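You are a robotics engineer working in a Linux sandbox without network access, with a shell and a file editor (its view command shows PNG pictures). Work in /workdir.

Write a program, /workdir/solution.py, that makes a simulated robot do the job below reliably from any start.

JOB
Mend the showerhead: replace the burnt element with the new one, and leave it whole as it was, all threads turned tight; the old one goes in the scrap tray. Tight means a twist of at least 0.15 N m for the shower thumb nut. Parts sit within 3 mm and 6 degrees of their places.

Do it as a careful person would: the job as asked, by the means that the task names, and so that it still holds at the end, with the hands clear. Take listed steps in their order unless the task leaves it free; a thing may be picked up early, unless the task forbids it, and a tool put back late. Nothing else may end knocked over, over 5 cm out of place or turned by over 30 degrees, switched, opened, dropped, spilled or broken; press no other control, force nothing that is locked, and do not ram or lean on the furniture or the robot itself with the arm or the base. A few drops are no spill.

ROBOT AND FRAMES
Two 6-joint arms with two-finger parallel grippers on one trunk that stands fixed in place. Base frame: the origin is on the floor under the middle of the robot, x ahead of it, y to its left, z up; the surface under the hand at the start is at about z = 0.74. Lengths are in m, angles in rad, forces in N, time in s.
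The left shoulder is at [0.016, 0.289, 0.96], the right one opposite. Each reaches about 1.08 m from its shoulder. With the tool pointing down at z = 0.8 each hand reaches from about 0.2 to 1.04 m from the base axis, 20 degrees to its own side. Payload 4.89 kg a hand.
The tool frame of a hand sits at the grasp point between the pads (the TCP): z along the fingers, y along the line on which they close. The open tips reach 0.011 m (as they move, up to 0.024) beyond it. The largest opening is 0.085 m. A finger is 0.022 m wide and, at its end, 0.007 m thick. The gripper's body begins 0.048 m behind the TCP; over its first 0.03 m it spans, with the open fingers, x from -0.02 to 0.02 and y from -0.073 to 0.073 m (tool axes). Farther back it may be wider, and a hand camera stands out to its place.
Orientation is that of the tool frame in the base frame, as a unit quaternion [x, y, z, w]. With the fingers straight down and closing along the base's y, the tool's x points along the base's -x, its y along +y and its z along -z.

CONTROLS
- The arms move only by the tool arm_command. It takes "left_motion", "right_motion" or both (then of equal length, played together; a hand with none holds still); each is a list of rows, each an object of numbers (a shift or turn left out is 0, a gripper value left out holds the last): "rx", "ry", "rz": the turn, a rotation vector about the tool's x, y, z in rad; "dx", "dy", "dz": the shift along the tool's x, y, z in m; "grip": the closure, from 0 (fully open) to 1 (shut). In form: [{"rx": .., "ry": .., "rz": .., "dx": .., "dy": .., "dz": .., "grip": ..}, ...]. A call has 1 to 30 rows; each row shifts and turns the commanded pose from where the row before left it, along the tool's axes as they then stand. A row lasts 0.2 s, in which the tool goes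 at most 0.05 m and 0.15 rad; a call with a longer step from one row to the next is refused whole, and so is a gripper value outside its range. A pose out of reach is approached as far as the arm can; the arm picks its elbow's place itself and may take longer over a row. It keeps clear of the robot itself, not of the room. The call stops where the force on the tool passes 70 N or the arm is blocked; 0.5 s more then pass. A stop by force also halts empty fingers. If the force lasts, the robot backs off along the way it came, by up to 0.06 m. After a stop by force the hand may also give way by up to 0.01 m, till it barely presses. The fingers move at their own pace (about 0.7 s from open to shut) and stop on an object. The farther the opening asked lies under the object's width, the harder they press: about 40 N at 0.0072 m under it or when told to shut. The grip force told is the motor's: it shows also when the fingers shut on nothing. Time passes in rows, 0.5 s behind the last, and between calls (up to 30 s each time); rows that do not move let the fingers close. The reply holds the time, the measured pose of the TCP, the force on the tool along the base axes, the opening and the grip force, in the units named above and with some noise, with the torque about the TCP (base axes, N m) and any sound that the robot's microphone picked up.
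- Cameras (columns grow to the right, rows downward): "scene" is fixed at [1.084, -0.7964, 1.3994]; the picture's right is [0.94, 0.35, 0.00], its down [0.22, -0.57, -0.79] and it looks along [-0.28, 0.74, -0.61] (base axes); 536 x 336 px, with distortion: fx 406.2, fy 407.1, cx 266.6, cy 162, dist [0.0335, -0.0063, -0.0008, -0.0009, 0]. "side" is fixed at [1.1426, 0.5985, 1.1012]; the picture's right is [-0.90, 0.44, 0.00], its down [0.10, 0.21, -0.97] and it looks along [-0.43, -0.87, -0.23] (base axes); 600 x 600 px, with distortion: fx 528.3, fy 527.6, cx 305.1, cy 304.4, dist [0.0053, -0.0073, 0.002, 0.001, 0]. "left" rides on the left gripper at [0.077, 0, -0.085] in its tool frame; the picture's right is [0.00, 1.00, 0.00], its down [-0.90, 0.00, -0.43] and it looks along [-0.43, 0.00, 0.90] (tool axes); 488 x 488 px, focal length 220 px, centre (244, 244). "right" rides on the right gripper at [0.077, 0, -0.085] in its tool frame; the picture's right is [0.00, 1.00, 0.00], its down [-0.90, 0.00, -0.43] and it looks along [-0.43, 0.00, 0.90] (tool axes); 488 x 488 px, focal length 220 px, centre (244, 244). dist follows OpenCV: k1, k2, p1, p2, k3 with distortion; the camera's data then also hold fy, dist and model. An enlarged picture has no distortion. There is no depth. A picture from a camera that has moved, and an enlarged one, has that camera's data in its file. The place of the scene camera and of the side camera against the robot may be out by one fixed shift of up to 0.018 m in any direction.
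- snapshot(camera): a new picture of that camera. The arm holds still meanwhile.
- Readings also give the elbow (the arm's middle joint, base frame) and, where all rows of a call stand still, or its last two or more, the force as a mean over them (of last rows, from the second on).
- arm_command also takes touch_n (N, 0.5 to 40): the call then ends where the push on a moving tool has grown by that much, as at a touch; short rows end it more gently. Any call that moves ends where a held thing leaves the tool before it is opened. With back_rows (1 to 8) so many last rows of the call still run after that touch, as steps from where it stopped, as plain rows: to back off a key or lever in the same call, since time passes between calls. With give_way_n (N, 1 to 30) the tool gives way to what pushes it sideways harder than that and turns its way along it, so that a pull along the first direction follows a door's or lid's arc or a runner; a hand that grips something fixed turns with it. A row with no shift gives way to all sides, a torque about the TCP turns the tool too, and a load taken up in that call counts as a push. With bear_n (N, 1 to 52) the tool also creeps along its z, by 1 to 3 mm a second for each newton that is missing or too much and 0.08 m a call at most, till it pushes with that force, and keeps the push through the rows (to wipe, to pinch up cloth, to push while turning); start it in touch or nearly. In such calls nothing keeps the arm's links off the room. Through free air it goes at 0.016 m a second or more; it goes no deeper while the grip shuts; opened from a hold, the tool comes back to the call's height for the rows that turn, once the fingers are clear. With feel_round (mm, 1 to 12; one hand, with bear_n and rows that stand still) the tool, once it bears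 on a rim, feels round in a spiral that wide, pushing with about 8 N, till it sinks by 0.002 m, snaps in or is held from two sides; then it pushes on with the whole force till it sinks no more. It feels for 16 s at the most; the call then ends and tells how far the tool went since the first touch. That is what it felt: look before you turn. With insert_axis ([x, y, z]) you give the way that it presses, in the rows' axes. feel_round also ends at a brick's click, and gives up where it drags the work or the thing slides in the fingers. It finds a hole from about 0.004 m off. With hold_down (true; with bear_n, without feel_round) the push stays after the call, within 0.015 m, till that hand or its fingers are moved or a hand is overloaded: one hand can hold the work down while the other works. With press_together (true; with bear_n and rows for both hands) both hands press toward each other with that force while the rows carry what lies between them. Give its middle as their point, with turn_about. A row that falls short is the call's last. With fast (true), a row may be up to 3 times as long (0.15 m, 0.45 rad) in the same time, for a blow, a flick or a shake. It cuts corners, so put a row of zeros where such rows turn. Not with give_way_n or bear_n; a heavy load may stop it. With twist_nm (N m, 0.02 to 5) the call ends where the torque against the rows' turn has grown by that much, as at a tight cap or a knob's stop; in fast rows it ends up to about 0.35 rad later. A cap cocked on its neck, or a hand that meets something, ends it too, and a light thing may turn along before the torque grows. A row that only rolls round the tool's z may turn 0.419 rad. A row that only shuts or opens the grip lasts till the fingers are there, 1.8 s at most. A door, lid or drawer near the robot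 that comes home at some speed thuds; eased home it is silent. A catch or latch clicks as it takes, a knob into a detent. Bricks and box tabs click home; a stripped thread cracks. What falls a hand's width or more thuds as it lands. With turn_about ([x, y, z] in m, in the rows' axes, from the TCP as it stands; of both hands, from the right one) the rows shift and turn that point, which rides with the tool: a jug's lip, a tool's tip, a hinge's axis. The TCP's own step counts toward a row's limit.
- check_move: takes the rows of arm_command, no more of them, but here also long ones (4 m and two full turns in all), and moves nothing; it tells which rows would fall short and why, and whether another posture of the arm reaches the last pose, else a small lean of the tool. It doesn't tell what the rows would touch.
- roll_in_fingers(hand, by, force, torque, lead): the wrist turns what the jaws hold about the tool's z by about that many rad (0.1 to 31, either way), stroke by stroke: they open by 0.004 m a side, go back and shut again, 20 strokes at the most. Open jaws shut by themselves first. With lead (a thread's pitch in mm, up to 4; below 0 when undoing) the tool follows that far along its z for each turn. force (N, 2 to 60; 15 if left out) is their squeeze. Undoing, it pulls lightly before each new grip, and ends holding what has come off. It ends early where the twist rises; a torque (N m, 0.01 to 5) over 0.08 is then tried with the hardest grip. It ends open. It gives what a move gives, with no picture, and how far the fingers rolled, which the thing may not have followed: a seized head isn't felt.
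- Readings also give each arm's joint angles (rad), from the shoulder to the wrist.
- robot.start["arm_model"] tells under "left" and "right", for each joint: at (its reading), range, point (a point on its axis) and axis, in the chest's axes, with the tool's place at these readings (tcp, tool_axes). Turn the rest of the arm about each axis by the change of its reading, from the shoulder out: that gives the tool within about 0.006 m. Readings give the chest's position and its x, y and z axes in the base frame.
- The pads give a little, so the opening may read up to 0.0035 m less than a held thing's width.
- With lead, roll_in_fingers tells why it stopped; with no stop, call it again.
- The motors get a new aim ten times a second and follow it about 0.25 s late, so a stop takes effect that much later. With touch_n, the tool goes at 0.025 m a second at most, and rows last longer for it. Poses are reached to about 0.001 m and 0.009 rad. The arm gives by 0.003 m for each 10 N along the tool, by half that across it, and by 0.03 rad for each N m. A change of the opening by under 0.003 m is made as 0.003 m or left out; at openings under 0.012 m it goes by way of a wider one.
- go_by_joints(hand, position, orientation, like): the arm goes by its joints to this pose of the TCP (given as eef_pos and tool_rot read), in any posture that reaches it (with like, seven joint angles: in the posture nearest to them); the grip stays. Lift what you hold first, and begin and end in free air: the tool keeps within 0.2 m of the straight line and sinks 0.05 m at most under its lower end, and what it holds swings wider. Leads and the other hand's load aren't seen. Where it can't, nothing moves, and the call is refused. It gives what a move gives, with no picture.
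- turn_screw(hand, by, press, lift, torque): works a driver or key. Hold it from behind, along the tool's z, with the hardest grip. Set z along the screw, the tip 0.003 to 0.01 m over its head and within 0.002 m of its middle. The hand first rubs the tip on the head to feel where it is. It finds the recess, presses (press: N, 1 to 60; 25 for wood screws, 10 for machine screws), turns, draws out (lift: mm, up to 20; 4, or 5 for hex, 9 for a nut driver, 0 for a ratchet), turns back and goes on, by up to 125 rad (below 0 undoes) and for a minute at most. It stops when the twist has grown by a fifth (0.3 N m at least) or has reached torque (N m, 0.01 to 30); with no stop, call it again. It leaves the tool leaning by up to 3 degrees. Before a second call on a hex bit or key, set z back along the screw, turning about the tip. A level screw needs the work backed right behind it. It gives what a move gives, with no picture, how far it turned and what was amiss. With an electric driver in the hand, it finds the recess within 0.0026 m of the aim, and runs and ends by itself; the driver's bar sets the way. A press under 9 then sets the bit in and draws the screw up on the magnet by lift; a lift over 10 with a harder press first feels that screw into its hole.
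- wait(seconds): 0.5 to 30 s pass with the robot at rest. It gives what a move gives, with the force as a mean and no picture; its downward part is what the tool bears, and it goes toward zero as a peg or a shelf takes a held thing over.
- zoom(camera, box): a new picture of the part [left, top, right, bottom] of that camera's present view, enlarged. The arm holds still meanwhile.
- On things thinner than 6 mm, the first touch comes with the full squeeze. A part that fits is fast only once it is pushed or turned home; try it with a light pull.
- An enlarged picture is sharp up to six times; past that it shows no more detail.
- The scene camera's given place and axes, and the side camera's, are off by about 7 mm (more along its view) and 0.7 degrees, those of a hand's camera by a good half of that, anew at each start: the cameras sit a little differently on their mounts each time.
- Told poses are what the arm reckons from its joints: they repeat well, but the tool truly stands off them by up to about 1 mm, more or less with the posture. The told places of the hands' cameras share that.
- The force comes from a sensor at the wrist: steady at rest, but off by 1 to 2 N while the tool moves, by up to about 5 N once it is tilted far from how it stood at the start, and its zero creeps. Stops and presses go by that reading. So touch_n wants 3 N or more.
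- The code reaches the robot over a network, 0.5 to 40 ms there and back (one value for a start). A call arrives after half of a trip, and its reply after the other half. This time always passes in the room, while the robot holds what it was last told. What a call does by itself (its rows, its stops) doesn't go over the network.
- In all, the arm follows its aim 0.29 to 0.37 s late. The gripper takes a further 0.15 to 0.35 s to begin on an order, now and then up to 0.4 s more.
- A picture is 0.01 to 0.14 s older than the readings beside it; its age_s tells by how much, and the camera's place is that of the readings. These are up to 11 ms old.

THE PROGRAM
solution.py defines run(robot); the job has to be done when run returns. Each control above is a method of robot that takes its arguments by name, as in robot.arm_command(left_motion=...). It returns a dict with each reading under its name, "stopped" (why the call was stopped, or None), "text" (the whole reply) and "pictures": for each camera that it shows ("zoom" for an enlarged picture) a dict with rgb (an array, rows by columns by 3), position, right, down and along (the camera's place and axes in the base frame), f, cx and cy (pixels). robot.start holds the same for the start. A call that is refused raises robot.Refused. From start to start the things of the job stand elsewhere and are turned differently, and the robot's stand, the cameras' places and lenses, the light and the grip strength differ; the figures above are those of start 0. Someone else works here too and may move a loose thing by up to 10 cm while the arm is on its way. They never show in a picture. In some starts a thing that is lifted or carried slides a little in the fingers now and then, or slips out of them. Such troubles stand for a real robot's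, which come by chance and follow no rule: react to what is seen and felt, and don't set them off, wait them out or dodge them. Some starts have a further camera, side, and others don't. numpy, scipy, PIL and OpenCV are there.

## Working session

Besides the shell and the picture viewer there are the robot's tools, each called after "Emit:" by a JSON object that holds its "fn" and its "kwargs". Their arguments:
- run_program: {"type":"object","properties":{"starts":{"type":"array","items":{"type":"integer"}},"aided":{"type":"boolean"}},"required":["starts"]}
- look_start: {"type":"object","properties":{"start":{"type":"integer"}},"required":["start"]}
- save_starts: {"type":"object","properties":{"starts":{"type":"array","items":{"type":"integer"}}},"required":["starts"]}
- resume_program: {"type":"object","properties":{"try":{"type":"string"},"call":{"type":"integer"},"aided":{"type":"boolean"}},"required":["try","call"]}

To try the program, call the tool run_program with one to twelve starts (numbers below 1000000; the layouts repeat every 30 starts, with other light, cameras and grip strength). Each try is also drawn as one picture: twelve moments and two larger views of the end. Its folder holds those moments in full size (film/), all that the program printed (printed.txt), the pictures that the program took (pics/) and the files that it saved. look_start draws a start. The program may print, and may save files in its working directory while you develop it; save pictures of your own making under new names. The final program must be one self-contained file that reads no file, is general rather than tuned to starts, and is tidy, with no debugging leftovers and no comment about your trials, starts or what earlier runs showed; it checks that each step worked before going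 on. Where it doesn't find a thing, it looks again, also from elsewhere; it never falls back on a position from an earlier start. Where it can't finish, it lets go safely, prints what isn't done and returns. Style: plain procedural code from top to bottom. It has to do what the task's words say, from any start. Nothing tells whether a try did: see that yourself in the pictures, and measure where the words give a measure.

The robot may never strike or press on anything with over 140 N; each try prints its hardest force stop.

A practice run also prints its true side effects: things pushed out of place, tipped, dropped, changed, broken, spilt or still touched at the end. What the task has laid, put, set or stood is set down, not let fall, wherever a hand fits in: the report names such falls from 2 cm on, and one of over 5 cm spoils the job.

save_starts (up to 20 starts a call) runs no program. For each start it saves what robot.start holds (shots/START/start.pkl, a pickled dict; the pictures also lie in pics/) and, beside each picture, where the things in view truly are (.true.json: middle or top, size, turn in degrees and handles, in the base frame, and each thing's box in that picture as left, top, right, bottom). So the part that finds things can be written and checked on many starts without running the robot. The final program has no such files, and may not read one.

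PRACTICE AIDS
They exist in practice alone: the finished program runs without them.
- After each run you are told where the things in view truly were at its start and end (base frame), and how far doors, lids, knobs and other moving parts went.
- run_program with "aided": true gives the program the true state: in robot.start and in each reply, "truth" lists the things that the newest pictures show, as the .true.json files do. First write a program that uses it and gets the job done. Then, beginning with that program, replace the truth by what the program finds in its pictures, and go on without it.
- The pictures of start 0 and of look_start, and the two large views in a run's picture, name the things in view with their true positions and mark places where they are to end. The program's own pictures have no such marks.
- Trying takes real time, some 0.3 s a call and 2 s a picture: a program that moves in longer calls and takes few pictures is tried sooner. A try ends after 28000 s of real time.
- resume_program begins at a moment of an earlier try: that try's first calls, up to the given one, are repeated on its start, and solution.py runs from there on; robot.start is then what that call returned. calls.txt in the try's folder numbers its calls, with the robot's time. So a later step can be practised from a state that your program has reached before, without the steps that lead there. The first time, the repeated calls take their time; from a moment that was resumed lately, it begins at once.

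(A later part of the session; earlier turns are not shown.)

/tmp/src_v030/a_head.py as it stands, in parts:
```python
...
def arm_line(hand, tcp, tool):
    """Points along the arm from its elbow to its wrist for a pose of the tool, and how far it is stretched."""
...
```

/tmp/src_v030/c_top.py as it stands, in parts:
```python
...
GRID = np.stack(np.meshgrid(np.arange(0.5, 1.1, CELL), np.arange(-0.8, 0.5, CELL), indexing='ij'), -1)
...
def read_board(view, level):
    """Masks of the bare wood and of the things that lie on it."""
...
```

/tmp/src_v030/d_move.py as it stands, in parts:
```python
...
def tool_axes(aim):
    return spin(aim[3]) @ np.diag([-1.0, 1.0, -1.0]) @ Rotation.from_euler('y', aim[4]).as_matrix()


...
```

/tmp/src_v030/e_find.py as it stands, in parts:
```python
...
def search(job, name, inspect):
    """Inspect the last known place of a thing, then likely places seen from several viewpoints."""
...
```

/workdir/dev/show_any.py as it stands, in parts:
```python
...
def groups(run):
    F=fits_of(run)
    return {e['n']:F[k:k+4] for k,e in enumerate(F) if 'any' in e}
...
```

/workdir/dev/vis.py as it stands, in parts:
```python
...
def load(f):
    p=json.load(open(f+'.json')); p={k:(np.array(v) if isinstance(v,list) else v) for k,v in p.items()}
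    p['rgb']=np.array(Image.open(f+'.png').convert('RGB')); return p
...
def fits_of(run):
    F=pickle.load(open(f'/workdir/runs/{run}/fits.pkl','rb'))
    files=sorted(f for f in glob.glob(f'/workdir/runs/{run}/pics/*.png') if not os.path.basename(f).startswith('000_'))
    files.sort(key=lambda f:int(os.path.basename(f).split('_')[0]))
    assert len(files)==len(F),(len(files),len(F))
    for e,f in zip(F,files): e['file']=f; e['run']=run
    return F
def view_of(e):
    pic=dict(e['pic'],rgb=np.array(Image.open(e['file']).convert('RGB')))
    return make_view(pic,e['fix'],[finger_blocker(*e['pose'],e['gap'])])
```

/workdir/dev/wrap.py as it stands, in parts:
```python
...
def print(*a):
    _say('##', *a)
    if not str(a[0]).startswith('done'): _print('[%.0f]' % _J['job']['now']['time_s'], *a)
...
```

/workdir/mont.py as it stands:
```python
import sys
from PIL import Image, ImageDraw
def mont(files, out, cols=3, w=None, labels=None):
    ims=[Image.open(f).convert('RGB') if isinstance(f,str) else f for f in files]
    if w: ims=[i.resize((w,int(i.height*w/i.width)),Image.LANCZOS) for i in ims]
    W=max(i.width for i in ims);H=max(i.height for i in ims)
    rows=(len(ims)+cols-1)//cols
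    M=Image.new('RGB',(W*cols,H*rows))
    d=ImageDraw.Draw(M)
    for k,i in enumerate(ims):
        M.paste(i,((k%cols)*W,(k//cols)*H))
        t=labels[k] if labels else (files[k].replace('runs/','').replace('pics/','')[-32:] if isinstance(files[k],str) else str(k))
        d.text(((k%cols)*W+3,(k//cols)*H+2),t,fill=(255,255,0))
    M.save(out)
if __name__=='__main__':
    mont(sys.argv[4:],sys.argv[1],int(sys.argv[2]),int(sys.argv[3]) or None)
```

```bash
cd /workdir; sed -n '371,384p;497,508p;793,803p' runs/030_start219/log.txt | cut -c1-260; for d in runs/02[5-9]_* runs/030_*; do grep "gap 0.0[23].* f " $d/log.txt | grep " r \[" | sed 's/.* f \([0-9.]*\).*/\1/' | sort -n | tail -1; done | sort -n | tr '\n' ' '
```

```text
 801.5 c400 arm 1 r [640.3 126.9 957.7] [-90.2  -0. ] F [ 0.5  0.6 -0.5] Mz -0.01 gap 0.0852 f 0.1
 804.5 c401 arm 12 r [ 760.  -150.  1158.1] [-0.1  0. ] F [0.4 0.6 0.2] Mz -0.01 gap 0.0852 f 0.1
 805.4 c402 go_ 0 r [ 759.9 -149.7 1158.2] [-0.2  0. ] F [ 0.4  0.8 -0.1] Mz -0.01 gap 0.0852 f 0.1
 807.2 c404 arm 1 r [ 759.9 -149.7 1158.3] [-0.2  0. ] F [ 0.4  0.8 -0.3] Mz -0.01 gap 0.0404 f 0.0
 810.1 c405 arm 11 r [760.7 -72.3 929. ] [-34.7 -31.4] F [-0.4 -1.8  2. ] Mz 0.12 gap 0.0404 f 0.1
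 810.9 c406 go_ 0 r [760.9 -72.6 928.6] [-34.6 -31.6] F [-0.5 -1.9  1.8] Mz 0.14 gap 0.0404 f 0.1
 812.2 c407 arm 3 r [761.  -72.4 842.5] [-34.5 -31.6] F [-0.1 -1.8  1.6] Mz 0.12 gap 0.0404 f 0.1
 814.8 c408 arm 8 touch_n r [761.1 -72.1 808. ] [-34.6 -31.6] F [ 0.2 -0.2  1.8] Mz 0.14 gap 0.0408 f 0.8 stopped in row 8 (right hand): the force on the tool changed by as much as was asked; the commanded pose now lies on the row's line, as far along as the t
 815.7 c409 arm 1 touch_n r [761.2 -72.3 807.9] [-34.6 -31.7] F [-0.6  0.3  4.5] Mz 0.19 gap 0.0412 f 1.1
 821.4 c410 arm 1 r [761.9 -73.1 809.7] [-34.2 -31.7] F [ 0.7 -3.   7.9] Mz 0.35 gap 0.0264 f 21.8
 821.4 ##  the burnt element lost
 823.1 c411 arm 1 r [762.  -73.3 809.9] [-34.  -31.8] F [-0.5 -1.7  1.7] Mz 0.11 gap 0.0452 f 0.1
 824.5 c412 arm 4 r [760.7 -72.8 929.1] [-34.5 -31.7] F [-0.3 -2.1  1.9] Mz 0.15 gap 0.0452 f 0.0
 826.0 c413 arm 4 r [688.  -22.3 929.1] [-34.3  -0.3] F [0.8 0.3 0.5] Mz -0.02 gap 0.0452 f 0.0
1095.1 c539 arm 1 r [ 664.7 -166.2  957.5] [-89.9  -0. ] F [ 0.3  0.5 -0.5] Mz -0.02 gap 0.0852 f 0.1
1098.2 c540 arm 12 r [ 760.1 -149.6 1157.8] [ 0.2 -0. ] F [ 0.1  0.  -0.3] Mz -0.03 gap 0.0852 f 0.2
1099.1 c541 go_ 0 r [ 760.  -149.6 1158. ] [ 0.1 -0. ] F [-0.2  0.1 -0.6] Mz -0.03 gap 0.0852 f 0.1
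1101.0 c543 arm 1 r [ 759.9 -149.6 1158. ] [ 0.1 -0. ] F [-0.1 -0.4 -0.7] Mz -0.03 gap 0.0408 f 0.0
1104.0 c544 arm 11 r [761.4 -76.8 928.2] [-34.8 -31.3] F [-0.5 -2.1  1.8] Mz 0.14 gap 0.0408 f 0.0
1104.9 c545 go_ 0 r [761.5 -76.9 928.5] [-34.7 -31.6] F [-0.6 -1.8  1.7] Mz 0.14 gap 0.0408 f 0.0
1106.2 c546 arm 3 r [761.7 -76.6 844.9] [-34.7 -31.6] F [-0.5 -2.1  1.6] Mz 0.15 gap 0.0408 f 0.1
1108.4 c547 arm 8 touch_n r [761.9 -76.5 806. ] [-34.7 -31.6] F [-0.5 -2.2  1.9] Mz 0.17 gap 0.0408 f 0.1
1114.1 c548 arm 1 r [762.2 -76.3 806.5] [-34.5 -31.8] F [ 1.4 -1.1  3.7] Mz 0.33 gap 0.0264 f 21.9
1114.1 ##  the burnt element lost
1115.6 c549 arm 1 r [762.  -76.5 805.7] [-34.2 -31.4] F [-0.9 -2.2  1.7] Mz 0.2 gap 0.0452 f 0.1
1117.0 c550 arm 4 r [761.8 -76.6 929. ] [-34.2 -31.4] F [-0.7 -1.7  1.2] Mz 0.11 gap 0.0452 f 0.1
1911.4 c879 arm 1 r [ 665.1 -170.9  957.7] [-89.9   0.1] F [ 1.1  0.2 -1.4] Mz -0.02 gap 0.0852 f 0.1
1914.5 c880 arm 12 r [ 759.3 -150.1 1157.7] [ 0.1 -0. ] F [ 1.2  0.  -1.2] Mz -0.04 gap 0.0852 f 0.1
1915.4 c881 go_ 0 r [ 760.  -149.9 1157.9] [0. 0.] F [ 0.5 -0.2 -1.1] Mz -0.04 gap 0.0852 f 0.1
1917.3 c883 arm 1 r [ 759.9 -149.9 1157.9] [-0.  0.] F [ 0.6 -0.3 -1. ] Mz -0.05 gap 0.0404 f 0.1
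1920.2 c884 arm 11 r [758.  -80.7 928.6] [-31.3 -31.3] F [ 0.2 -2.   0.7] Mz 0.13 gap 0.0404 f 0.0
1921.1 c885 go_ 0 r [758.2 -81.  928.6] [-31.2 -31.5] F [-0.3 -2.1  0.9] Mz 0.13 gap 0.0404 f 0.1
1922.4 c886 arm 3 r [758.2 -80.5 845.4] [-31.2 -31.4] F [ 0.  -2.1  0.9] Mz 0.14 gap 0.0404 f 0.0
1924.6 c887 arm 8 touch_n r [758.2 -80.6 805.6] [-31.2 -31.4] F [ 0.5 -1.7  1.1] Mz 0.1 gap 0.0404 f 0.1
1930.3 c888 arm 1 r [758.3 -80.3 805.9] [-31.1 -31.6] F [ 1.5 -0.6  1.8] Mz 0.15 gap 0.026 f 22.0
1930.3 ##  the burnt element lost
1931.8 c889 arm 1 r [757.9 -81.  805.6] [-31.1 -31.6] F [ 0.7 -1.9  0.9] Mz 0.08 gap 0.0456 f 0.0
22.4 22.4 22.6 22.8 23.8 24.3 25.4 25.7 26.4 26.5 26.5 26.6 26.6 26.6 26.7 26.8 27.4 27.5 27.6 27.6 27.6 27.7 28.5 29.5 29.6 29.6 30.4 30.5 30.6 30.7 31.4 31.5 31.8 32.6 32.6 33.3 33.5 33.5 33.6 34.6 34.7 35.5 36.5 36.5 36.6 36.7 37.4 38.6 38.7 39.5 40.5 40.6 40.7 40.7 41.3 42.5 42.5 42.7 43.6 45.8 grep: runs/027_start140/log.txt: No such file or directory
grep: runs/027_start141/log.txt: No such file or directory
```

```bash
cd /workdir; export PYTHONPATH=$PYTHONPATH:/workdir:/workdir/dev; cat dev/show_any.py | head -40; python3 dev/show_any.py 030_start219 298 529 2>&1 | tail -5
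```

```text
from vis import *
def groups(run):
    F=fits_of(run)
    return {e['n']:F[k:k+4] for k,e in enumerate(F) if 'any' in e}
def views_of(g):
    a=g[0]['any']; others=[solid_blocker(o,f,np.eye(3),0.001) for o,f in a['places'].items() if o!=a['name'] and np.linalg.norm((f-a['place'])[:2])<0.1]
    vs=[view_of(e) for e in g]
    for v in vs: v['blockers']+=others
    return vs
def draw(v,name,foot,axes):
    im=v['picture']['rgb'].copy(); P,_,s=outline(v,name,foot,axes); P=P[s]
    for u in project(v,P@axes.T+foot): cv2.circle(im,tuple(int(q) for q in u+0.5),1,(0,255,0),-1)
    return Image.fromarray(im)
if __name__=='__main__':
    ims=[];lab=[]
    for a in sys.argv[1:]:
        if '_' in a: G=groups(a); print(a,list(G)); continue
        g=G[min(G,key=lambda n:abs(n+5-int(a)))]; r=g[0]['any']
        for v in views_of(g): ims.append(draw(v,r['name'],*r['result'][:2])); lab.append(f"{g[0]['run']} {g[0]['n']} {r['name']} {r['result'][2]:.2f}")
    mont(ims,'m.png',4,400,lab)
030_start219 [274, 286, 298, 310, 322, 338, 350, 362, 378, 390, 493, 505, 517, 529, 623, 635, 647, 659, 671, 683, 699, 711, 723, 739, 833, 845, 857, 869, 963, 975, 987, 999, 1093, 1105, 1117, 1129, 1223]
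```

View /workdir/m.png

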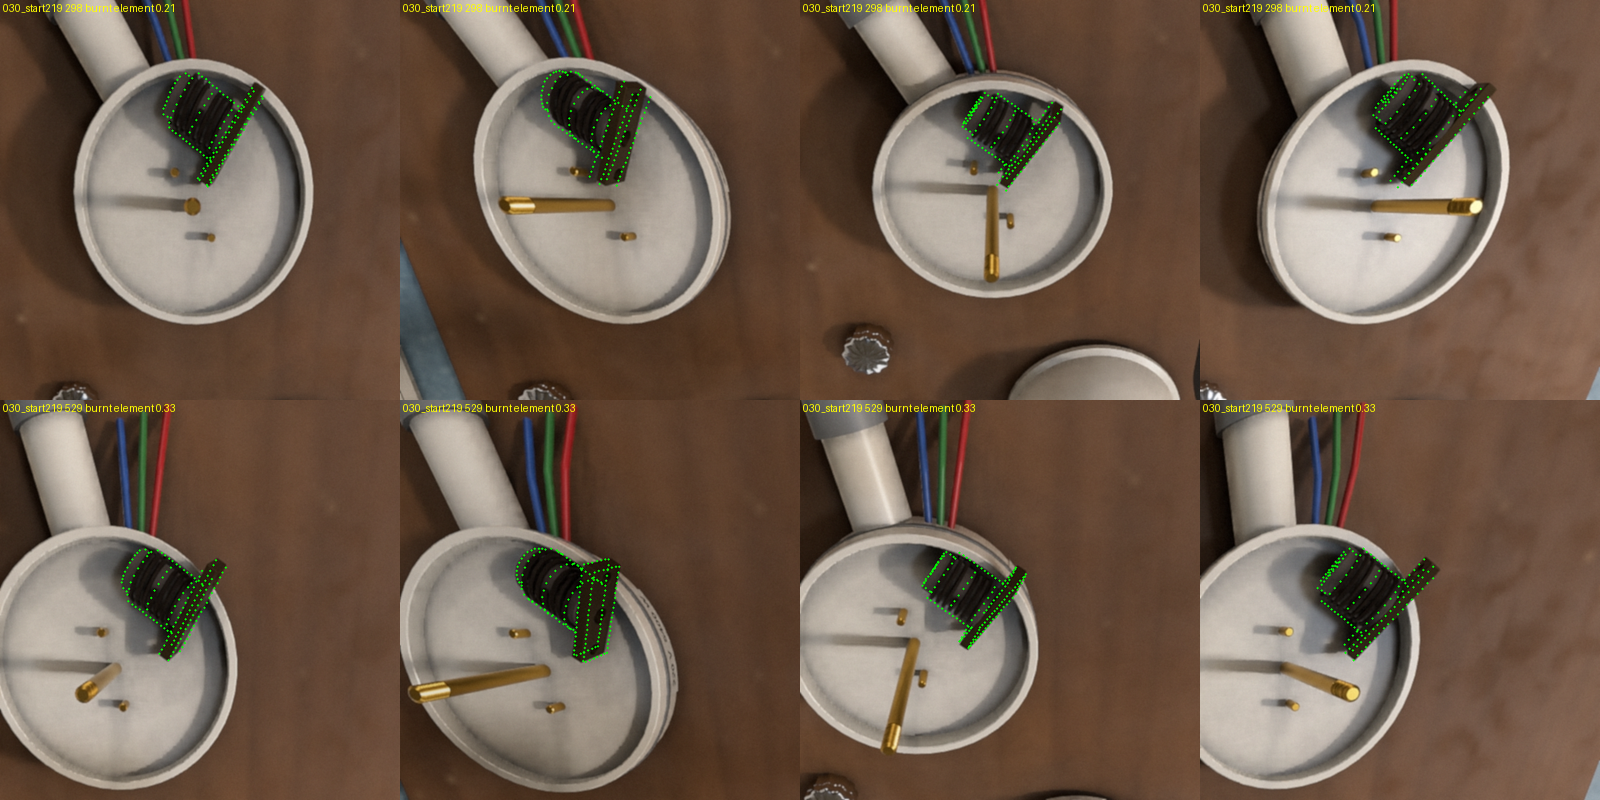

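```bash
cd /workdir; cat > /tmp/tt.py <<'E'
import re,glob
rows=[]
for f in sorted(glob.glob('runs/02[5689]_*/log.txt')+glob.glob('runs/030_*/log.txt')):
    L=open(f).read().split('\n')
    a=[i for i,l in enumerate(L) if 'done: fit the nut' in l]; b=[i for i,l in enumerate(L) if 'done: tighten' in l]
    if not a or not b: continue
    S=L[a[0]:b[0]]; k=max(i for i,l in enumerate(S) if 'twist_nm' in l)
    T=[re.search(r'\[\s*\S+\s+\S+\s+(\S+?)\s*\] \[.*Mz (\S+) gap (\S+) f (\S+)',l) for l in S[k+1:-3] if ' arm 2 r' in l]
    T=[[float(x) for x in t.groups()] for t in T if t]
    if not T: continue
    rows.append((T[-1][3],f[5:-8],len(T),[t[1] for t in T[-7:]],round(T[0][0]-T[-1][0],1),sum('##' in l for l in S)-1))
for r in sorted(rows)[:32]: print(*r)
E
python3 /tmp/tt.py
```

```text
21.4 030_start210 21 [0.2, 0.21, 0.27, 0.27, 0.24, 0.29, 0.11] 1.6 0
21.8 028_start161 15 [0.17, 0.19, 0.23, 0.22, 0.24, 0.26, 0.3] 0.1 0
21.9 026_start121 20 [0.1, 0.16, 0.21, 0.3, 0.26, 0.28, 0.36] 1.9 0
22.7 025_start98 20 [0.19, 0.14, 0.16, 0.17, 0.21, 0.23, 0.29] 2.3 0
24.7 028_start157 24 [0.19, 0.15, 0.11, 0.12, 0.08, 0.21, 0.27] 2.4 0
25.3 030_start217 22 [0.2, 0.22, 0.21, 0.27, 0.29, 0.28, 0.32] 1.7 0
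25.4 030_start212 20 [0.21, 0.22, 0.2, 0.29, 0.27, 0.25, 0.35] 1.7 0
25.5 025_start107 17 [0.19, 0.19, 0.2, 0.21, 0.25, 0.19, 0.29] 0.6 0
25.6 025_start97 11 [0.15, 0.17, 0.17, 0.21, 0.22, 0.24, 0.27] 0.0 0
25.6 026_start124 24 [0.28, 0.3, 0.31, 0.3, 0.25, 0.23, 0.35] 1.8 0
26.0 025_start106 17 [0.14, 0.16, 0.18, 0.2, 0.23, 0.26, 0.31] 0.6 0
26.1 025_start105 10 [0.17, 0.19, 0.2, 0.25, 0.27, 0.25, 0.33] 0.0 0
26.1 028_start155 21 [0.04, 0.02, 0.16, 0.22, 0.2, 0.24, 0.25] 2.3 0
26.1 029_start196 18 [0.22, 0.24, 0.24, 0.29, 0.28, 0.32, 0.14] 0.5 0
26.2 030_start218 22 [0.22, 0.19, 0.21, 0.25, 0.28, 0.3, 0.32] 2.8 0
26.7 025_start102 20 [0.23, 0.22, 0.22, 0.26, 0.22, 0.32, 0.16] 1.5 0
26.8 026_start123 11 [0.16, 0.15, 0.18, 0.21, 0.23, 0.24, 0.27] 0.3 0
27.2 029_start201 29 [0.12, 0.16, 0.19, 0.21, 0.21, 0.27, 0.05] 4.6 0
27.4 028_start159 21 [0.19, 0.22, 0.26, 0.25, 0.26, 0.29, 0.32] 2.2 0
27.8 030_start211 18 [0.16, 0.19, 0.21, 0.22, 0.24, 0.19, 0.28] 1.4 0
28.2 025_start99 19 [0.18, 0.21, 0.2, 0.22, 0.25, 0.26, 0.29] 1.6 0
28.9 029_start195 11 [0.17, 0.17, 0.19, 0.21, 0.27, 0.23, 0.28] 0.0 0
29.1 028_start156 15 [0.14, 0.19, 0.25, 0.25, 0.25, 0.22, 0.35] 0.4 0
29.8 025_start103 19 [0.14, 0.13, 0.17, 0.21, 0.19, 0.22, 0.27] 1.9 0
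30.1 029_start197 15 [0.23, 0.24, 0.22, 0.2, 0.25, 0.29, 0.33] 0.3 0
30.1 030_start231 22 [0.21, 0.24, 0.21, 0.28, 0.28, 0.29, 0.31] 1.1 0
30.2 030_start215 2 [0.04, 0.3] 0.2 1
30.4 029_start200 13 [0.16, 0.18, 0.17, 0.19, 0.19, 0.26, 0.31] -0.1 0
31.1 030_start214 20 [0.2, 0.22, 0.18, 0.19, 0.23, 0.3, 0.16] 0.9 0
31.3 026_start139 15 [0.11, 0.18, 0.17, 0.24, 0.2, 0.25, 0.27] 0.4 0
31.5 029_start194 19 [0.18, 0.19, 0.22, 0.26, 0.27, 0.29, 0.32] 0.7 0
32.3 028_start152 21 [0.12, 0.13, 0.21, 0.25, 0.24, 0.25, 0.28] 2.3 0
```

```bash
cd /workdir; export PYTHONPATH=$PYTHONPATH:/workdir:/workdir/dev; python3 - <<'E'
import pickle
F=pickle.load(open('runs/030_start230/fits.pkl','rb'))
last=None
for e in F:
    t=e['truth'].get('showerhead leaflet')
    if t and t['centre']!=last: print(e['n'],t['centre'],t['yaw']); last=t['centre']
E
grep -n "##\|anyhow" runs/030_start230/log.txt | cut -c1-170
```

```text
5 [0.546, -0.197, 0.873] 90.0
436 [0.539, -0.199, 0.873] 89.0
28:  37.8 ## done: measure the showerhead
38:  51.9 ## done: find the scrap tray
48:  61.3 ## done: find the new element
96: 158.7 ## done: take off the nut
119: 187.5 ## done: take off the washer
142: 217.1 ## done: take off the rose
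165: 247.4 ## done: take off the spreader
179: 267.0 ## forced drop chamber
181: 269.7 ##  the chamber lost
196: 289.0 ## done: take off the chamber
211: 309.4 ## forced drop burnt element
213: 311.0 ##  the burnt element lost
284: 403.8 c285   anyhow burnt element q 0.23 mid [ 714.4 -223.9  760.3] tilt 87 err [-1.6  1.1  1.3] tilt 90 t 53
293: 444.0 c297   anyhow burnt element q 0.03 mid [ 791.5 -295.   764.8] tilt 168 err [ 75.5 -70.    5.8] tilt 90 t 48
302: 483.7 c309   anyhow burnt element q 0.02 mid [ 785.8 -282.9  809. ] tilt 90 err [ 69.8 -57.9  50. ] tilt 90 t 57
311: 524.8 c321   anyhow burnt element q 0.05 mid [720.  163.9 752.5] tilt 80 err [  4.  388.9  -6.5] tilt 90 t 55
320: 563.9 c333   anyhow burnt element q 0.04 mid [733.1 162.6 763.9] tilt 84 err [ 17.1 387.6   4.9] tilt 90 t 55
333: 610.8 c349   anyhow burnt element q 0.21 mid [ 716.8 -222.1  759.2] tilt 82 err [0.8 2.9 0.2] tilt 90 t 55
342: 653.3 c361   anyhow burnt element q 0.03 mid [ 836.1 -541.8  845. ] tilt 85 err [ 120.1 -316.8   86. ] tilt 90 t 55
351: 692.8 c373   anyhow burnt element q 0.03 mid [ 735.7 -476.5  791.5] tilt 97 err [  19.7 -251.5   32.5] tilt 90 t 51
360: 733.3 c385   anyhow burnt element q 0.05 mid [ 790.3 -205.6  841.7] tilt 115 err [74.3 19.4 82.7] tilt 90 t 46
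373: 782.0 c401   anyhow burnt element q 0.05 mid [ 905.2 -398.7  766.5] tilt 125 err [ 189.2 -173.7    7.5] tilt 90 t 61
382: 821.6 c413   anyhow burnt element q 0.04 mid [ 968.4 -206.3  744.1] tilt 94 err [252.4  18.7 -14.9] tilt 90 t 57
405: 890.6 ## done: take off the burnt element
418: 909.6 ## forced drop new element
420: 912.1 ##  the new element lost
462: 969.9 ## done: fit the new element
490:1009.1 ## done: fit the chamber
502:1026.0 ##  the spreader lost
538:1075.0 ## done: fit the spreader
567:1113.8 ## done: fit the rose
580:1133.7 ## forced drop washer
582:1135.1 ##  the washer lost
615:1173.5 ## done: fit the washer
644:1222.4 ## done: fit the nut
697:1344.5 ## done: tighten the nut
707:1356.0 ## done: check that it is whole
733:1399.8 ## done: scrap the burnt element
```

```bash
cd /workdir; sed -n '383,405p' runs/030_start230/log.txt | cut -c1-200; grep -n "done: fit the nut" -A90 runs/029_start201/log.txt | cut -c1-140 | sed -n '28,75p'
```

```text
 852.5 c414 arm 1 r [ 832.2 -294.9  957.9] [-90.1  -0. ] F [0.7 0.3 0. ] Mz 0.02 gap 0.0851 f 0.1
 855.7 c415 arm 12 r [ 759.2 -149.7 1158.2] [-0.  -0.1] F [ 0.5 -0.1  0.2] Mz -0.01 gap 0.0851 f 0.1
 856.6 c416 go_ 0 r [ 759.2 -149.9 1158.1] [ 0.1 -0.2] F [ 0.1 -0.1  0.2] Mz 0.01 gap 0.0851 f 0.1
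 858.4 c418 arm 1 r [ 759.2 -149.9 1158.1] [ 0.1 -0.2] F [ 0.2 -0.2  0.2] Mz 0.01 gap 0.04 f 0.1
 860.9 c419 arm 9 r [ 707.8 -228.9  915.1] [ 38.9 -14.1] F [ 0.4 -0.3 -0.2] Mz 0.02 gap 0.04 f 0.0
 861.8 c420 go_ 0 r [ 708.  -228.7  915.5] [ 38.8 -14.3] F [ 0.1 -0.1 -0.2] Mz 0.0 gap 0.04 f 0.0
 863.1 c421 arm 3 r [ 708.4 -228.8  820.9] [ 38.7 -14.2] F [0.5 0.1 0.1] Mz 0.01 gap 0.04 f 0.0
 865.6 c422 arm 9 touch_n r [ 708.7 -229.1  778.1] [ 38.7 -14.2] F [ 0.5 -0.1  0. ] Mz 0.01 gap 0.04 f 0.0 the right forearm leant on something, up to 5 N
 866.9 c423 arm 1 r [ 707.8 -228.4  778.1] [ 38.7 -14.2] F [ 0.7 -0.2 -0.1] Mz 0.02 gap 0.0229 f 38.9
 869.6 c424 arm 10 r [ 707.7 -228.9  919.3] [ 38.7 -14.2] F [ 0.5  0.  -0.6] Mz 0.01 gap 0.0229 f 38.4
 870.7 c425 arm 2 r [ 675.4 -255.3  919.5] [38.6 -0.1] F [ 0.7  0.2 -0.1] Mz 0.01 gap 0.0229 f 39.1
 875.9 c426 arm 22 r [ 693.  -158.4  946.9] [-74.7  50.9] F [ 1.7  0.9 -1.1] Mz 0.25 gap 0.0229 f 38.7
 876.8 c427 go_ 0 r [ 692.9 -158.4  946.7] [-74.7  50.9] F [ 1.4  0.9 -1.1] Mz 0.22 gap 0.0229 f 38.4
 878.1 c428 arm 3 r [ 693.6 -158.5  827.6] [-74.6  50.9] F [ 1.7  1.1 -1.1] Mz 0.26 gap 0.0229 f 38.7
 882.1 c429 arm 18 touch_n r [ 693.6 -159.1  783.7] [-74.6  50.9] F [1.4 1.4 0.5] Mz 0.22 gap 0.0229 f 39.0 stopped in row 18 (right hand): the force on the tool changed by as much as was asked; the c
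 883.2 c430 arm 4 touch_n r [ 693.6 -159.2  783.7] [-74.6  51. ] F [1.1 1.8 0.5] Mz 0.19 gap 0.0229 f 38.7 stopped in row 3 (right hand): the force on the tool changed by as much as was asked; the com
 884.5 c431 arm 1 r [ 693.6 -159.2  783.6] [-74.6  50.9] F [ 1.1  1.3 -1. ] Mz 0.2 gap 0.0403 f 0.0
 886.1 c432 arm 4 r [ 693.3 -158.9  941.7] [-74.5  50.8] F [ 1.1  1.4 -0.6] Mz 0.19 gap 0.0403 f 0.0
 888.2 c433 arm 7 r [ 728.3 -286.6  941.4] [-74.9   0.2] F [ 0.3 -0.1 -0.1] Mz 0.01 gap 0.0403 f 0.1
 889.7 c434 arm 4 r [ 690.4 -147.9  902.5] [-90.   -0.2] F [0.1 0.2 0.3] Mz 0.01 gap 0.0403 f 0.1
 890.6 c435 go_ 0 r [ 690.2 -146.3  902.6] [-89.8  -0.1] F [-0.1 -0.2  0. ] Mz 0.01 gap 0.0403 f 0.1
 890.6 c436   fit burnt element q 0.74 [ 692.7 -152.5  748.1] moved [ 2.4 -5.7  0. ] yaw 20.6 tilt 0.0 err [-0.3  0.5  0.1] yaw 21 tilt 0 t 0.6
 890.6 ## done: take off the burnt element
429- 649.9 c430 arm 26 twist_nm r [ 840.1 -207.3  877.6] [-154.5    0.2] F [-1.6 -0.5  7.3] Mz 0.01 gap 0.0301 f 27.4
430- 654.2 c431 arm 16 r [ 840.5 -207.2  878.6] [166.3  -0.2] F [0.4 0.5 0.7] Mz 0.01 gap 0.0391 f 0.1
431- 655.6 c432 arm 2 r [ 840.5 -206.9  878.1] [166.3  -0.1] F [1.3 1.1 1.1] Mz 0.01 gap 0.0295 f 27.1
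432- 656.6 c433 arm 2 r [ 840.5 -206.9  878.1] [166.3  -0.1] F [-1.1  0.1 10. ] Mz 0.02 gap 0.0295 f 26.5
433- 663.0 c434 arm 30 twist_nm r [ 841.  -207.1  877.4] [ 9.8 -0.2] F [0.1 1.  1. ] Mz -0.09 gap 0.0295 f 26.7 stopped in row 29 (right han
434- 664.0 c435 arm 2 r [ 840.9 -207.1  877.4] [ 9.9 -0.3] F [-1.4  0.7  9.6] Mz -0.04 gap 0.0295 f 26.7
435- 665.0 c436 arm 2 r [ 840.9 -207.1  877.4] [ 7.7 -0.4] F [-0.6  0.  10.2] Mz 0.08 gap 0.0295 f 26.6
436- 666.0 c437 arm 2 r [ 840.9 -207.1  877.4] [ 5.7 -0.6] F [-0.8 -0.4  9.5] Mz 0.08 gap 0.0295 f 27.3
437- 667.0 c438 arm 2 r [ 840.9 -207.1  877.3] [ 3.6 -0.6] F [-1.9 -0.6 10. ] Mz 0.09 gap 0.0295 f 26.9
438- 668.0 c439 arm 2 r [ 840.9 -207.1  877.3] [ 1.3 -0.6] F [-2.1 -0.5  9.7] Mz 0.12 gap 0.0295 f 26.7
439- 669.1 c440 arm 2 r [ 840.9 -207.1  877.2] [-1.4 -0.6] F [-1.7 -0.3  9.8] Mz 0.13 gap 0.0295 f 26.8
440- 670.1 c441 arm 2 r [ 840.9 -207.1  877.2] [-3.6 -0.6] F [-1.9 -0.2 10.1] Mz 0.12 gap 0.0295 f 26.8
441- 671.1 c442 arm 2 r [ 840.9 -207.1  877.1] [-5.5 -0.7] F [-1.  -0.1 10.5] Mz 0.13 gap 0.0295 f 26.6
442- 672.1 c443 arm 2 r [ 841.  -207.1  877. ] [-8.3 -0.4] F [-1.3 -0.4  7.8] Mz 0.2 gap 0.0295 f 27.0
443- 672.9 c444 arm 1 r [ 841.  -207.1  877. ] [-8.4 -0.4] F [-1.3  0.4  9.1] Mz 0.11 gap 0.0295 f 26.8
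444- 673.9 c445 arm 2 r [ 841.  -207.1  877. ] [-10.4  -0.6] F [-1.6  0.2 10.8] Mz 0.2 gap 0.0295 f 26.6
445- 675.0 c446 arm 2 r [ 841.1 -207.3  877.1] [-12.7  -0.7] F [-0.6 -0.3 10.3] Mz 0.21 gap 0.0295 f 26.5
446- 676.0 c447 arm 2 r [ 841.1 -207.2  877. ] [-14.5  -0.7] F [-0.8  0.1  9.2] Mz 0.19 gap 0.0295 f 26.8
447- 677.0 c448 arm 2 r [ 841.3 -207.3  876.6] [-17.4  -0.5] F [-2.7 -0.7  9.6] Mz 0.19 gap 0.0301 f 27.0
448- 678.0 c449 arm 2 r [ 841.3 -207.   876.3] [-19.2  -0.6] F [-1.2 -0.4  9.8] Mz 0.22 gap 0.0301 f 27.0
449- 679.0 c450 arm 2 r [ 841.6 -207.1  875.9] [-22.   -0.2] F [-1.4 -0.1  8.7] Mz 0.2 gap 0.0301 f 26.7
450- 680.1 c451 arm 2 r [ 841.7 -207.4  875.5] [-23.9  -0.2] F [-0.5 -0.1  7.6] Mz 0.19 gap 0.0301 f 26.9
451- 681.0 c452 arm 1 r [ 841.7 -207.4  875.5] [-24.1  -0.4] F [-2.4 -1.1 10.2] Mz 0.11 gap 0.0301 f 27.4
452- 682.0 c453 arm 2 r [ 841.7 -207.5  875.2] [-26.4  -0.3] F [-2.  -0.2  9.7] Mz 0.17 gap 0.0301 f 26.8
453- 683.0 c454 arm 2 r [ 841.7 -207.4  875. ] [-28.6  -0.7] F [ 0.3 -2.3  9.7] Mz 0.14 gap 0.0301 f 26.7
454- 684.0 c455 arm 2 r [ 841.8 -207.5  874.7] [-31.   -0.5] F [-0.3 -2.1  9.5] Mz 0.11 gap 0.0295 f 27.2
455- 685.0 c456 arm 2 r [ 841.4 -207.6  874.4] [-33.5  -0.4] F [ 0.3 -2.5  8.4] Mz 0.12 gap 0.0295 f 26.8
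456- 686.0 c457 arm 2 r [ 841.4 -207.6  874.2] [-35.6  -0.4] F [-0.8 -2.1  7.9] Mz 0.16 gap 0.0295 f 26.8
457- 686.9 c458 arm 1 r [ 841.4 -207.6  874.2] [-35.7  -0.3] F [-1.9 -1.   9.7] Mz 0.06 gap 0.0295 f 26.6
458- 687.9 c459 arm 2 r [ 841.5 -207.7  873.9] [-37.9  -0.6] F [-0.9 -0.7  9.9] Mz 0.13 gap 0.0295 f 27.0
459- 688.9 c460 arm 2 r [ 841.5 -207.4  873.5] [-40.2  -0.5] F [ 0.2 -2.2  8.5] Mz 0.12 gap 0.0295 f 27.2
460- 689.9 c461 arm 2 r [ 841.3 -207.3  873.3] [-42.7  -0.5] F [-0.6 -2.2  7.7] Mz 0.16 gap 0.0295 f 27.0
461- 690.7 c462 arm 1 r [ 841.3 -207.3  873.2] [-42.8  -0.4] F [-1.8  0.3  9. ] Mz 0.1 gap 0.0295 f 27.4
462- 691.8 c463 arm 2 r [ 841.3 -207.3  873.1] [-44.7  -0.5] F [-1.4 -0.5  9.5] Mz 0.19 gap 0.0295 f 26.4
463- 692.8 c464 arm 2 r [ 841.5 -207.5  873.1] [-47.1  -0.3] F [ 0.2 -2.3  8.4] Mz 0.21 gap 0.0295 f 26.6
464- 693.8 c465 arm 2 r [ 841.4 -207.5  872.9] [-49.   -0.6] F [-1.  -0.2  9.5] Mz 0.21 gap 0.0291 f 26.9
465- 694.8 c466 arm 2 r [ 841.3 -207.5  872.8] [-51.7  -0.5] F [-0.4 -1.8  9.3] Mz 0.27 gap 0.0291 f 26.9
466- 695.8 c467 arm 2 r [ 841.3 -207.4  872.8] [-52.1  -0.5] F [ 0.8 -1.8  3.6] Mz 0.05 gap 0.0291 f 27.2
467- 696.6 c468 arm 1 r [ 841.3 -207.5  872.8] [-52.2  -0.5] F [0.7 0.1 0.6] Mz 0.01 gap 0.0291 f 27.3
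468- 697.9 c469 arm 1 r [ 841.2 -207.5  872.8] [-52.2  -0.5] F [-0.2  0.3  0.2] Mz -0.04 gap 0.048 f 0.0
469- 698.7 c470 arm 1 r [ 841.  -207.8  902.2] [-52.2  -0.5] F [ 0.5 -0.4  0.1] Mz -0.01 gap 0.048 f 0.0
470- 698.7 ## done: tighten the nut
471- 699.7 c471 arm 2 r [ 840.8 -207.3  903.2] [-90.2   0. ] F [0.7 0.2 0.5] Mz 0.0 gap 0.048 f 0.0
472- 700.5 c472 go_ 0 r [ 840.9 -207.4  903.4] [-89.8   0. ] F [0.8 0.2 0.6] Mz -0.01 gap 0.048 f 0.1
473- 700.5 c473   fit rose q 0.84 [ 840.6 -207.   781.8] moved [0.2 0.1 0. ] yaw 13.4 tilt 0.0 err [-0.4 -0.  -0.2] yaw 58 tilt 0 t 0.0
474- 700.5 c474   fit nut q 0.65 [ 840.4 -207.2  850.8] moved [-0.2 -0.1  0. ] yaw 3.3 tilt 0.0 err [-0.6 -0.2 -0.2] yaw -161 tilt 0 t 0.3
475- 702.3 c475 arm 1 r [ 840.5 -206.5  902.5] [-89.8  -0. ] F [ 1.1 -0.2  0.7] Mz -0.02 gap 0.0 f 19.9
476- 703.1 c476 go_ 0 r [ 840.6 -206.4  911.2] [-89.8  -0. ] F [ 0.4  0.  -0.2] Mz -0.01 gap 0.0 f 19.8
```

```bash
cd /workdir; cat dev/t_tight.py; grep -n "done: fit the nut" -A90 runs/028_start157/log.txt | cut -c1-140 | sed -n '28,68p'
```

```text
import re,sys,glob
for r in sorted(glob.glob('/workdir/runs/%s*'%sys.argv[1])):
    L=open(r+'/log.txt').read().split('\n')
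    try: j=[i for i,l in enumerate(L) if 'done: tighten' in l][0]
    except IndexError: continue
    i=max(k for k in range(j) if 'twist_nm' in L[k]); out=[]; y0=None
    for l in L[i:j-2]:
        m=re.search(r'r \[([^]]*)\] \[([^]]*)\] F \[([^]]*)\] Mz (\S+) gap (\S+)',l)
        if not m: continue
        y=float(m.group(2).split()[0]); y0=y if y0 is None else y0
        out.append('%d:%02d'%(y0-y,round(100*float(m.group(4)))))
    nut=[re.search(r'yaw (\S+) tilt \d+ t',l).group(1) for l in L if 'fit nut' in l and 'err' in l]
    print(r[-12:],'stop at %.0f'%y0,' '.join(out),'| nut yaws',*nut)
518- 789.6 c514 arm 26 twist_nm r [ 812.9 -177.9  876.5] [-152.2   -0.2] F [-1.5  0.2  6.5] Mz 0.0 gap 0.03 f 25.1
519- 793.9 c515 arm 16 r [ 813.1 -178.1  877.5] [168.4  -0.1] F [-0.5  0.5  0.4] Mz -0.04 gap 0.0393 f 0.1
520- 795.4 c516 arm 2 r [ 813.  -177.8  876.8] [168.4  -0.1] F [0.1 1.4 1. ] Mz -0.03 gap 0.0296 f 24.4
521- 796.5 c517 arm 2 r [ 813.  -177.8  876.8] [168.4  -0.1] F [-1.5  1.1  8.3] Mz -0.01 gap 0.0296 f 25.0
522- 803.0 c518 arm 30 twist_nm r [ 813.5 -177.9  876.3] [ 7.5 -0.3] F [-0.2  0.6  1.4] Mz -0.14 gap 0.0296 f 25.2 stopped in row 29 (right 
523- 804.1 c519 arm 2 r [ 813.5 -177.9  876.3] [ 7.9 -0.3] F [-1.9  0.2  8.3] Mz -0.1 gap 0.0296 f 24.9
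524- 805.2 c520 arm 2 r [ 813.5 -177.9  876.3] [ 6.1 -0.4] F [-2.1  0.   8.1] Mz 0.07 gap 0.0296 f 24.6
525- 806.3 c521 arm 2 r [ 813.6 -177.9  876.3] [ 3.8 -0.5] F [-1.9 -0.1  8.2] Mz 0.09 gap 0.0296 f 24.7
526- 807.4 c522 arm 2 r [ 813.5 -177.9  876.4] [ 1.5 -0.5] F [-2.   0.8  7.8] Mz 0.08 gap 0.0296 f 24.7
527- 808.5 c523 arm 2 r [ 813.6 -177.9  876.4] [-0.8 -0.5] F [-1.9  1.7  8.1] Mz 0.08 gap 0.0296 f 25.3
528- 809.5 c524 arm 2 r [ 813.6 -177.9  876.4] [-3.1 -0.4] F [-1.9  0.2  8.6] Mz 0.12 gap 0.0296 f 24.5
529- 810.6 c525 arm 2 r [ 813.7 -177.9  876.3] [-5.2 -0.2] F [-1.6  0.8  8.1] Mz 0.12 gap 0.0296 f 25.0
530- 811.7 c526 arm 2 r [ 813.7 -177.9  876.3] [-7.6 -0.3] F [-1.5  0.2  7.9] Mz 0.2 gap 0.0296 f 24.8
531- 812.8 c527 arm 2 r [ 813.7 -177.8  876.3] [-9.8 -0.3] F [-1.1  0.   7.8] Mz 0.16 gap 0.0296 f 25.1
532- 813.9 c528 arm 2 r [ 813.7 -177.9  876.3] [-12.2  -0.4] F [-1.5  0.3  8.3] Mz 0.21 gap 0.0296 f 24.5
533- 815.0 c529 arm 2 r [ 813.7 -177.9  876.3] [-14.5  -0.4] F [-1.8  0.   8.1] Mz 0.23 gap 0.0296 f 24.8
534- 816.0 c530 arm 2 r [ 813.7 -177.9  876.2] [-16.6  -0.4] F [-1.8  0.1  8.5] Mz 0.25 gap 0.0296 f 25.1
535- 817.1 c531 arm 2 r [ 813.8 -177.9  876.2] [-19.   -0.5] F [-1.8  0.8  8. ] Mz 0.25 gap 0.0296 f 25.3
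536- 818.2 c532 arm 2 r [ 813.9 -178.   876. ] [-21.3  -0.4] F [-1.2  0.   7.8] Mz 0.23 gap 0.03 f 24.8
537- 819.3 c533 arm 2 r [ 814.3 -178.   875.5] [-23.7  -0.6] F [-2.2  0.2  8. ] Mz 0.25 gap 0.03 f 25.2
538- 820.4 c534 arm 2 r [ 814.4 -178.2  875.4] [-25.8  -0.1] F [-0.7  0.3  6. ] Mz 0.22 gap 0.03 f 24.8
539- 821.3 c535 arm 1 r [ 814.3 -178.1  875.4] [-26.   -0.2] F [-1.6  0.2 10.2] Mz 0.14 gap 0.03 f 24.6
540- 822.4 c536 arm 2 r [ 814.4 -178.2  875.1] [-28.1  -0.5] F [-1.1 -1.6  8.9] Mz 0.22 gap 0.03 f 24.8
541- 823.5 c537 arm 2 r [ 814.1 -178.3  875. ] [-30.6  -0.4] F [-0.5 -1.4  7.4] Mz 0.19 gap 0.03 f 25.1
542- 824.5 c538 arm 2 r [ 814.2 -178.3  874.9] [-32.8  -0.7] F [-1.  -1.7  8.2] Mz 0.15 gap 0.0296 f 25.0
543- 825.6 c539 arm 2 r [ 814.2 -178.4  874.6] [-35.4  -0.3] F [ 0.2 -1.6  7.7] Mz 0.11 gap 0.0296 f 24.6
544- 826.7 c540 arm 2 r [ 814.2 -178.1  874.3] [-37.8  -0.7] F [-0.9 -1.6  7.7] Mz 0.12 gap 0.0292 f 24.9
545- 827.8 c541 arm 2 r [ 814.1 -178.1  874.2] [-39.9  -0.4] F [-0.3 -1.4  6. ] Mz 0.08 gap 0.0292 f 24.7
546- 828.7 c542 arm 1 r [ 814.1 -178.   874.2] [-39.9  -0.4] F [-2.8 -0.3  9.4] Mz 0.06 gap 0.0292 f 24.9
547- 829.8 c543 arm 2 r [ 814.2 -178.1  874.1] [-41.8  -0.5] F [-1.1 -1.6  9.3] Mz 0.21 gap 0.0288 f 24.7
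548- 830.9 c544 arm 2 r [ 814.2 -178.1  873.9] [-44.3  -0.4] F [-1.4 -2.   9.9] Mz 0.27 gap 0.0288 f 24.7
549- 832.0 c545 arm 2 r [ 813.9 -178.   873.9] [-44.8  -0.3] F [ 0.6 -1.7  1. ] Mz 0.07 gap 0.0288 f 24.6
550- 833.4 c546 arm 1 r [ 814.  -177.9  873.9] [-44.8  -0.3] F [-0.3  0.6  0.6] Mz -0.04 gap 0.0481 f 0.2
551- 834.3 c547 arm 1 r [ 813.5 -177.4  902.7] [-44.8  -0.4] F [-0.2  1.  -0.1] Mz -0.07 gap 0.0481 f 0.2
552- 834.3 ## done: tighten the nut
553- 835.4 c548 arm 2 r [ 813.5 -177.3  902.8] [-89.7  -0.3] F [-0.5  0.6  0.1] Mz -0.07 gap 0.0481 f 0.1
554- 836.3 c549 go_ 0 r [ 812.9 -178.   902.6] [-89.7   0. ] F [-0.4  1.   0. ] Mz -0.06 gap 0.0481 f 0.1
555- 836.3 c550   fit rose q 0.84 [ 813.3 -177.3  781.6] moved [ 0.3  0.4 -0. ] yaw 21.5 tilt 0.0 err [-0.7  0.7 -0.4] yaw 111 tilt 0 t 0.0
556- 836.3 c551   fit nut q 0.69 [ 813.8 -177.   850.6] moved [ 0.6  0.3 -0. ] yaw -12.5 tilt 0.0 err [-0.2  1.  -0.4] yaw -118 tilt 0 t 0.2
557- 838.3 c552 arm 1 r [ 812.9 -178.1  902.7] [-89.8   0.1] F [-0.3  0.8  0. ] Mz -0.07 gap 0.0 f 18.2
558- 839.2 c553 go_ 0 r [ 813.7 -177.3  911. ] [-89.8   0.1] F [ 0.1  0.6 -0.1] Mz -0.07 gap 0.0 f 17.8
```

```bash
cd /workdir; export PYTHONPATH=$PYTHONPATH:/workdir:/workdir/dev; grep -H "leant\|touched\|rubbed" runs/02[5-9]_*/log.txt runs/030_*/log.txt | cut -c1-240; cat dev/vis.py | head -30; python3 - <<'E'
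from vis import *
import json
np.set_printoptions(precision=3,suppress=True)
tool=tool_axes([0,0,0,np.radians(38.7),np.radians(-14.2)])
print(arm_line('right',np.array([.7087,-.2291,.7781]),tool))
F=fits_of('030_start230')
e=[e for e in F if e['n']==417][0]
v=view_of(e); bare,things=read_board(v,e['level']); print(GRID[bare][:,0].min(), e['truth'].get('showerhead leaflet'), e['truth'].get('repair board'))
E
```

```text
runs/026_start139/log.txt: 714.0 c484 arm 20 touch_n r [748.   78.8 775.9] [-88.5  60.4] F [ 0.   1.2 -1. ] Mz 0.01 gap 0.0564 f 31.0 the right wrist leant on something, up to 37 N hardest press of base, trunk or arm so far: 36 N
runs/026_start139/log.txt: 715.3 c485 arm 1 r [747.6  79.1 774.8] [-88.8  60.2] F [-0.2  1.5 -0.7] Mz -0.02 gap 0.0752 f 0.1 the right wrist leant on something, up to 37 N hardest press of base, trunk or arm so far: 37 N
runs/026_start139/log.txt: 717.0 c486 arm 5 r [746.2  77.9 946.3] [-90.5  60. ] F [-0.7  1.6 -0.9] Mz -0.11 gap 0.0752 f 0.1 the right wrist leant on something, up to 33 N hardest press of base, trunk or arm so far: 37 N
runs/030_start230/log.txt: 865.6 c422 arm 9 touch_n r [ 708.7 -229.1  778.1] [ 38.7 -14.2] F [ 0.5 -0.1  0. ] Mz 0.01 gap 0.04 f 0.0 the right forearm leant on something, up to 5 N
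import pickle, json, time, sys
from PIL import Image
from mont import mont
import glob
for _f in sorted(glob.glob('/workdir/src/*.py')): exec(compile(open(_f).read(), _f, 'exec'))
np.set_printoptions(precision=4,suppress=True,linewidth=170)
def load(f):
    p=json.load(open(f+'.json')); p={k:(np.array(v) if isinstance(v,list) else v) for k,v in p.items()}
    p['rgb']=np.array(Image.open(f+'.png').convert('RGB')); return p
def overlay(view,name,foot,axes,scale=1):
    im=cv2.resize(view['picture']['rgb'],None,fx=scale,fy=scale,interpolation=cv2.INTER_CUBIC)
    if name=='rose': P=HOLES
    else:
        sh=SHAPES[name]; E=sh['keys'] if name=='nut' else np.r_[sh['rings'],sh.get('keys',np.zeros((0,6)))]
        P,_=visible_edges(view,name,E,foot,axes)
    for u in project(view,P@axes.T+foot): cv2.circle(im,tuple(int(q) for q in (u+0.5)*scale),1,(0,255,0),-1)
    return Image.fromarray(im)
def yawof(a): return np.degrees(np.arctan2(a[1,0],a[0,0]))
def tiltof(a): return np.degrees(np.arccos(min(1,a[2,2])))
import os
def fits_of(run):
    F=pickle.load(open(f'/workdir/runs/{run}/fits.pkl','rb'))
    files=sorted(f for f in glob.glob(f'/workdir/runs/{run}/pics/*.png') if not os.path.basename(f).startswith('000_'))
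    files.sort(key=lambda f:int(os.path.basename(f).split('_')[0]))
    assert len(files)==len(F),(len(files),len(F))
    for e,f in zip(F,files): e['file']=f; e['run']=run
    return F
def view_of(e):
    pic=dict(e['pic'],rgb=np.array(Image.open(e['file']).convert('RGB')))
    return make_view(pic,e['fix'],[finger_blocker(*e['pose'],e['gap'])])
(array([[ 0.32 , -0.411,  1.296],
       [ 0.356, -0.41 ,  1.253],
       [ 0.391, -0.409,  1.209],
       [ 0.427, -0.408,  1.166],
       [ 0.462, -0.407,  1.123],
       [ 0.498, -0.406,  1.079],
       [ 0.533, -0.405,  1.036],
       [ 0.569, -0.403,  0.993],
       [ 0.567, -0.336,  0.993],
       [ 0.564, -0.269,  0.993],
       [ 0.662, -0.266,  1.013]]), np.float64(0.5101267847487755))
0.6620000000000001 {'name': 'showerhead leaflet', 'centre': [0.546, -0.197, 0.873], 'size': [0.42, 0.193, 0.265], 'yaw': 90.0, 'tilt': 0, 'foot_top_z': [0.74, 1.005]} {'name': 'repair board', 'centre': [0.82, -0.2, 0.744], 'size': [0.756, 0.316, 0.008], 'yaw': 90.0, 'tilt': 0, 'foot_top_z': [0.74, 0.748]}
```

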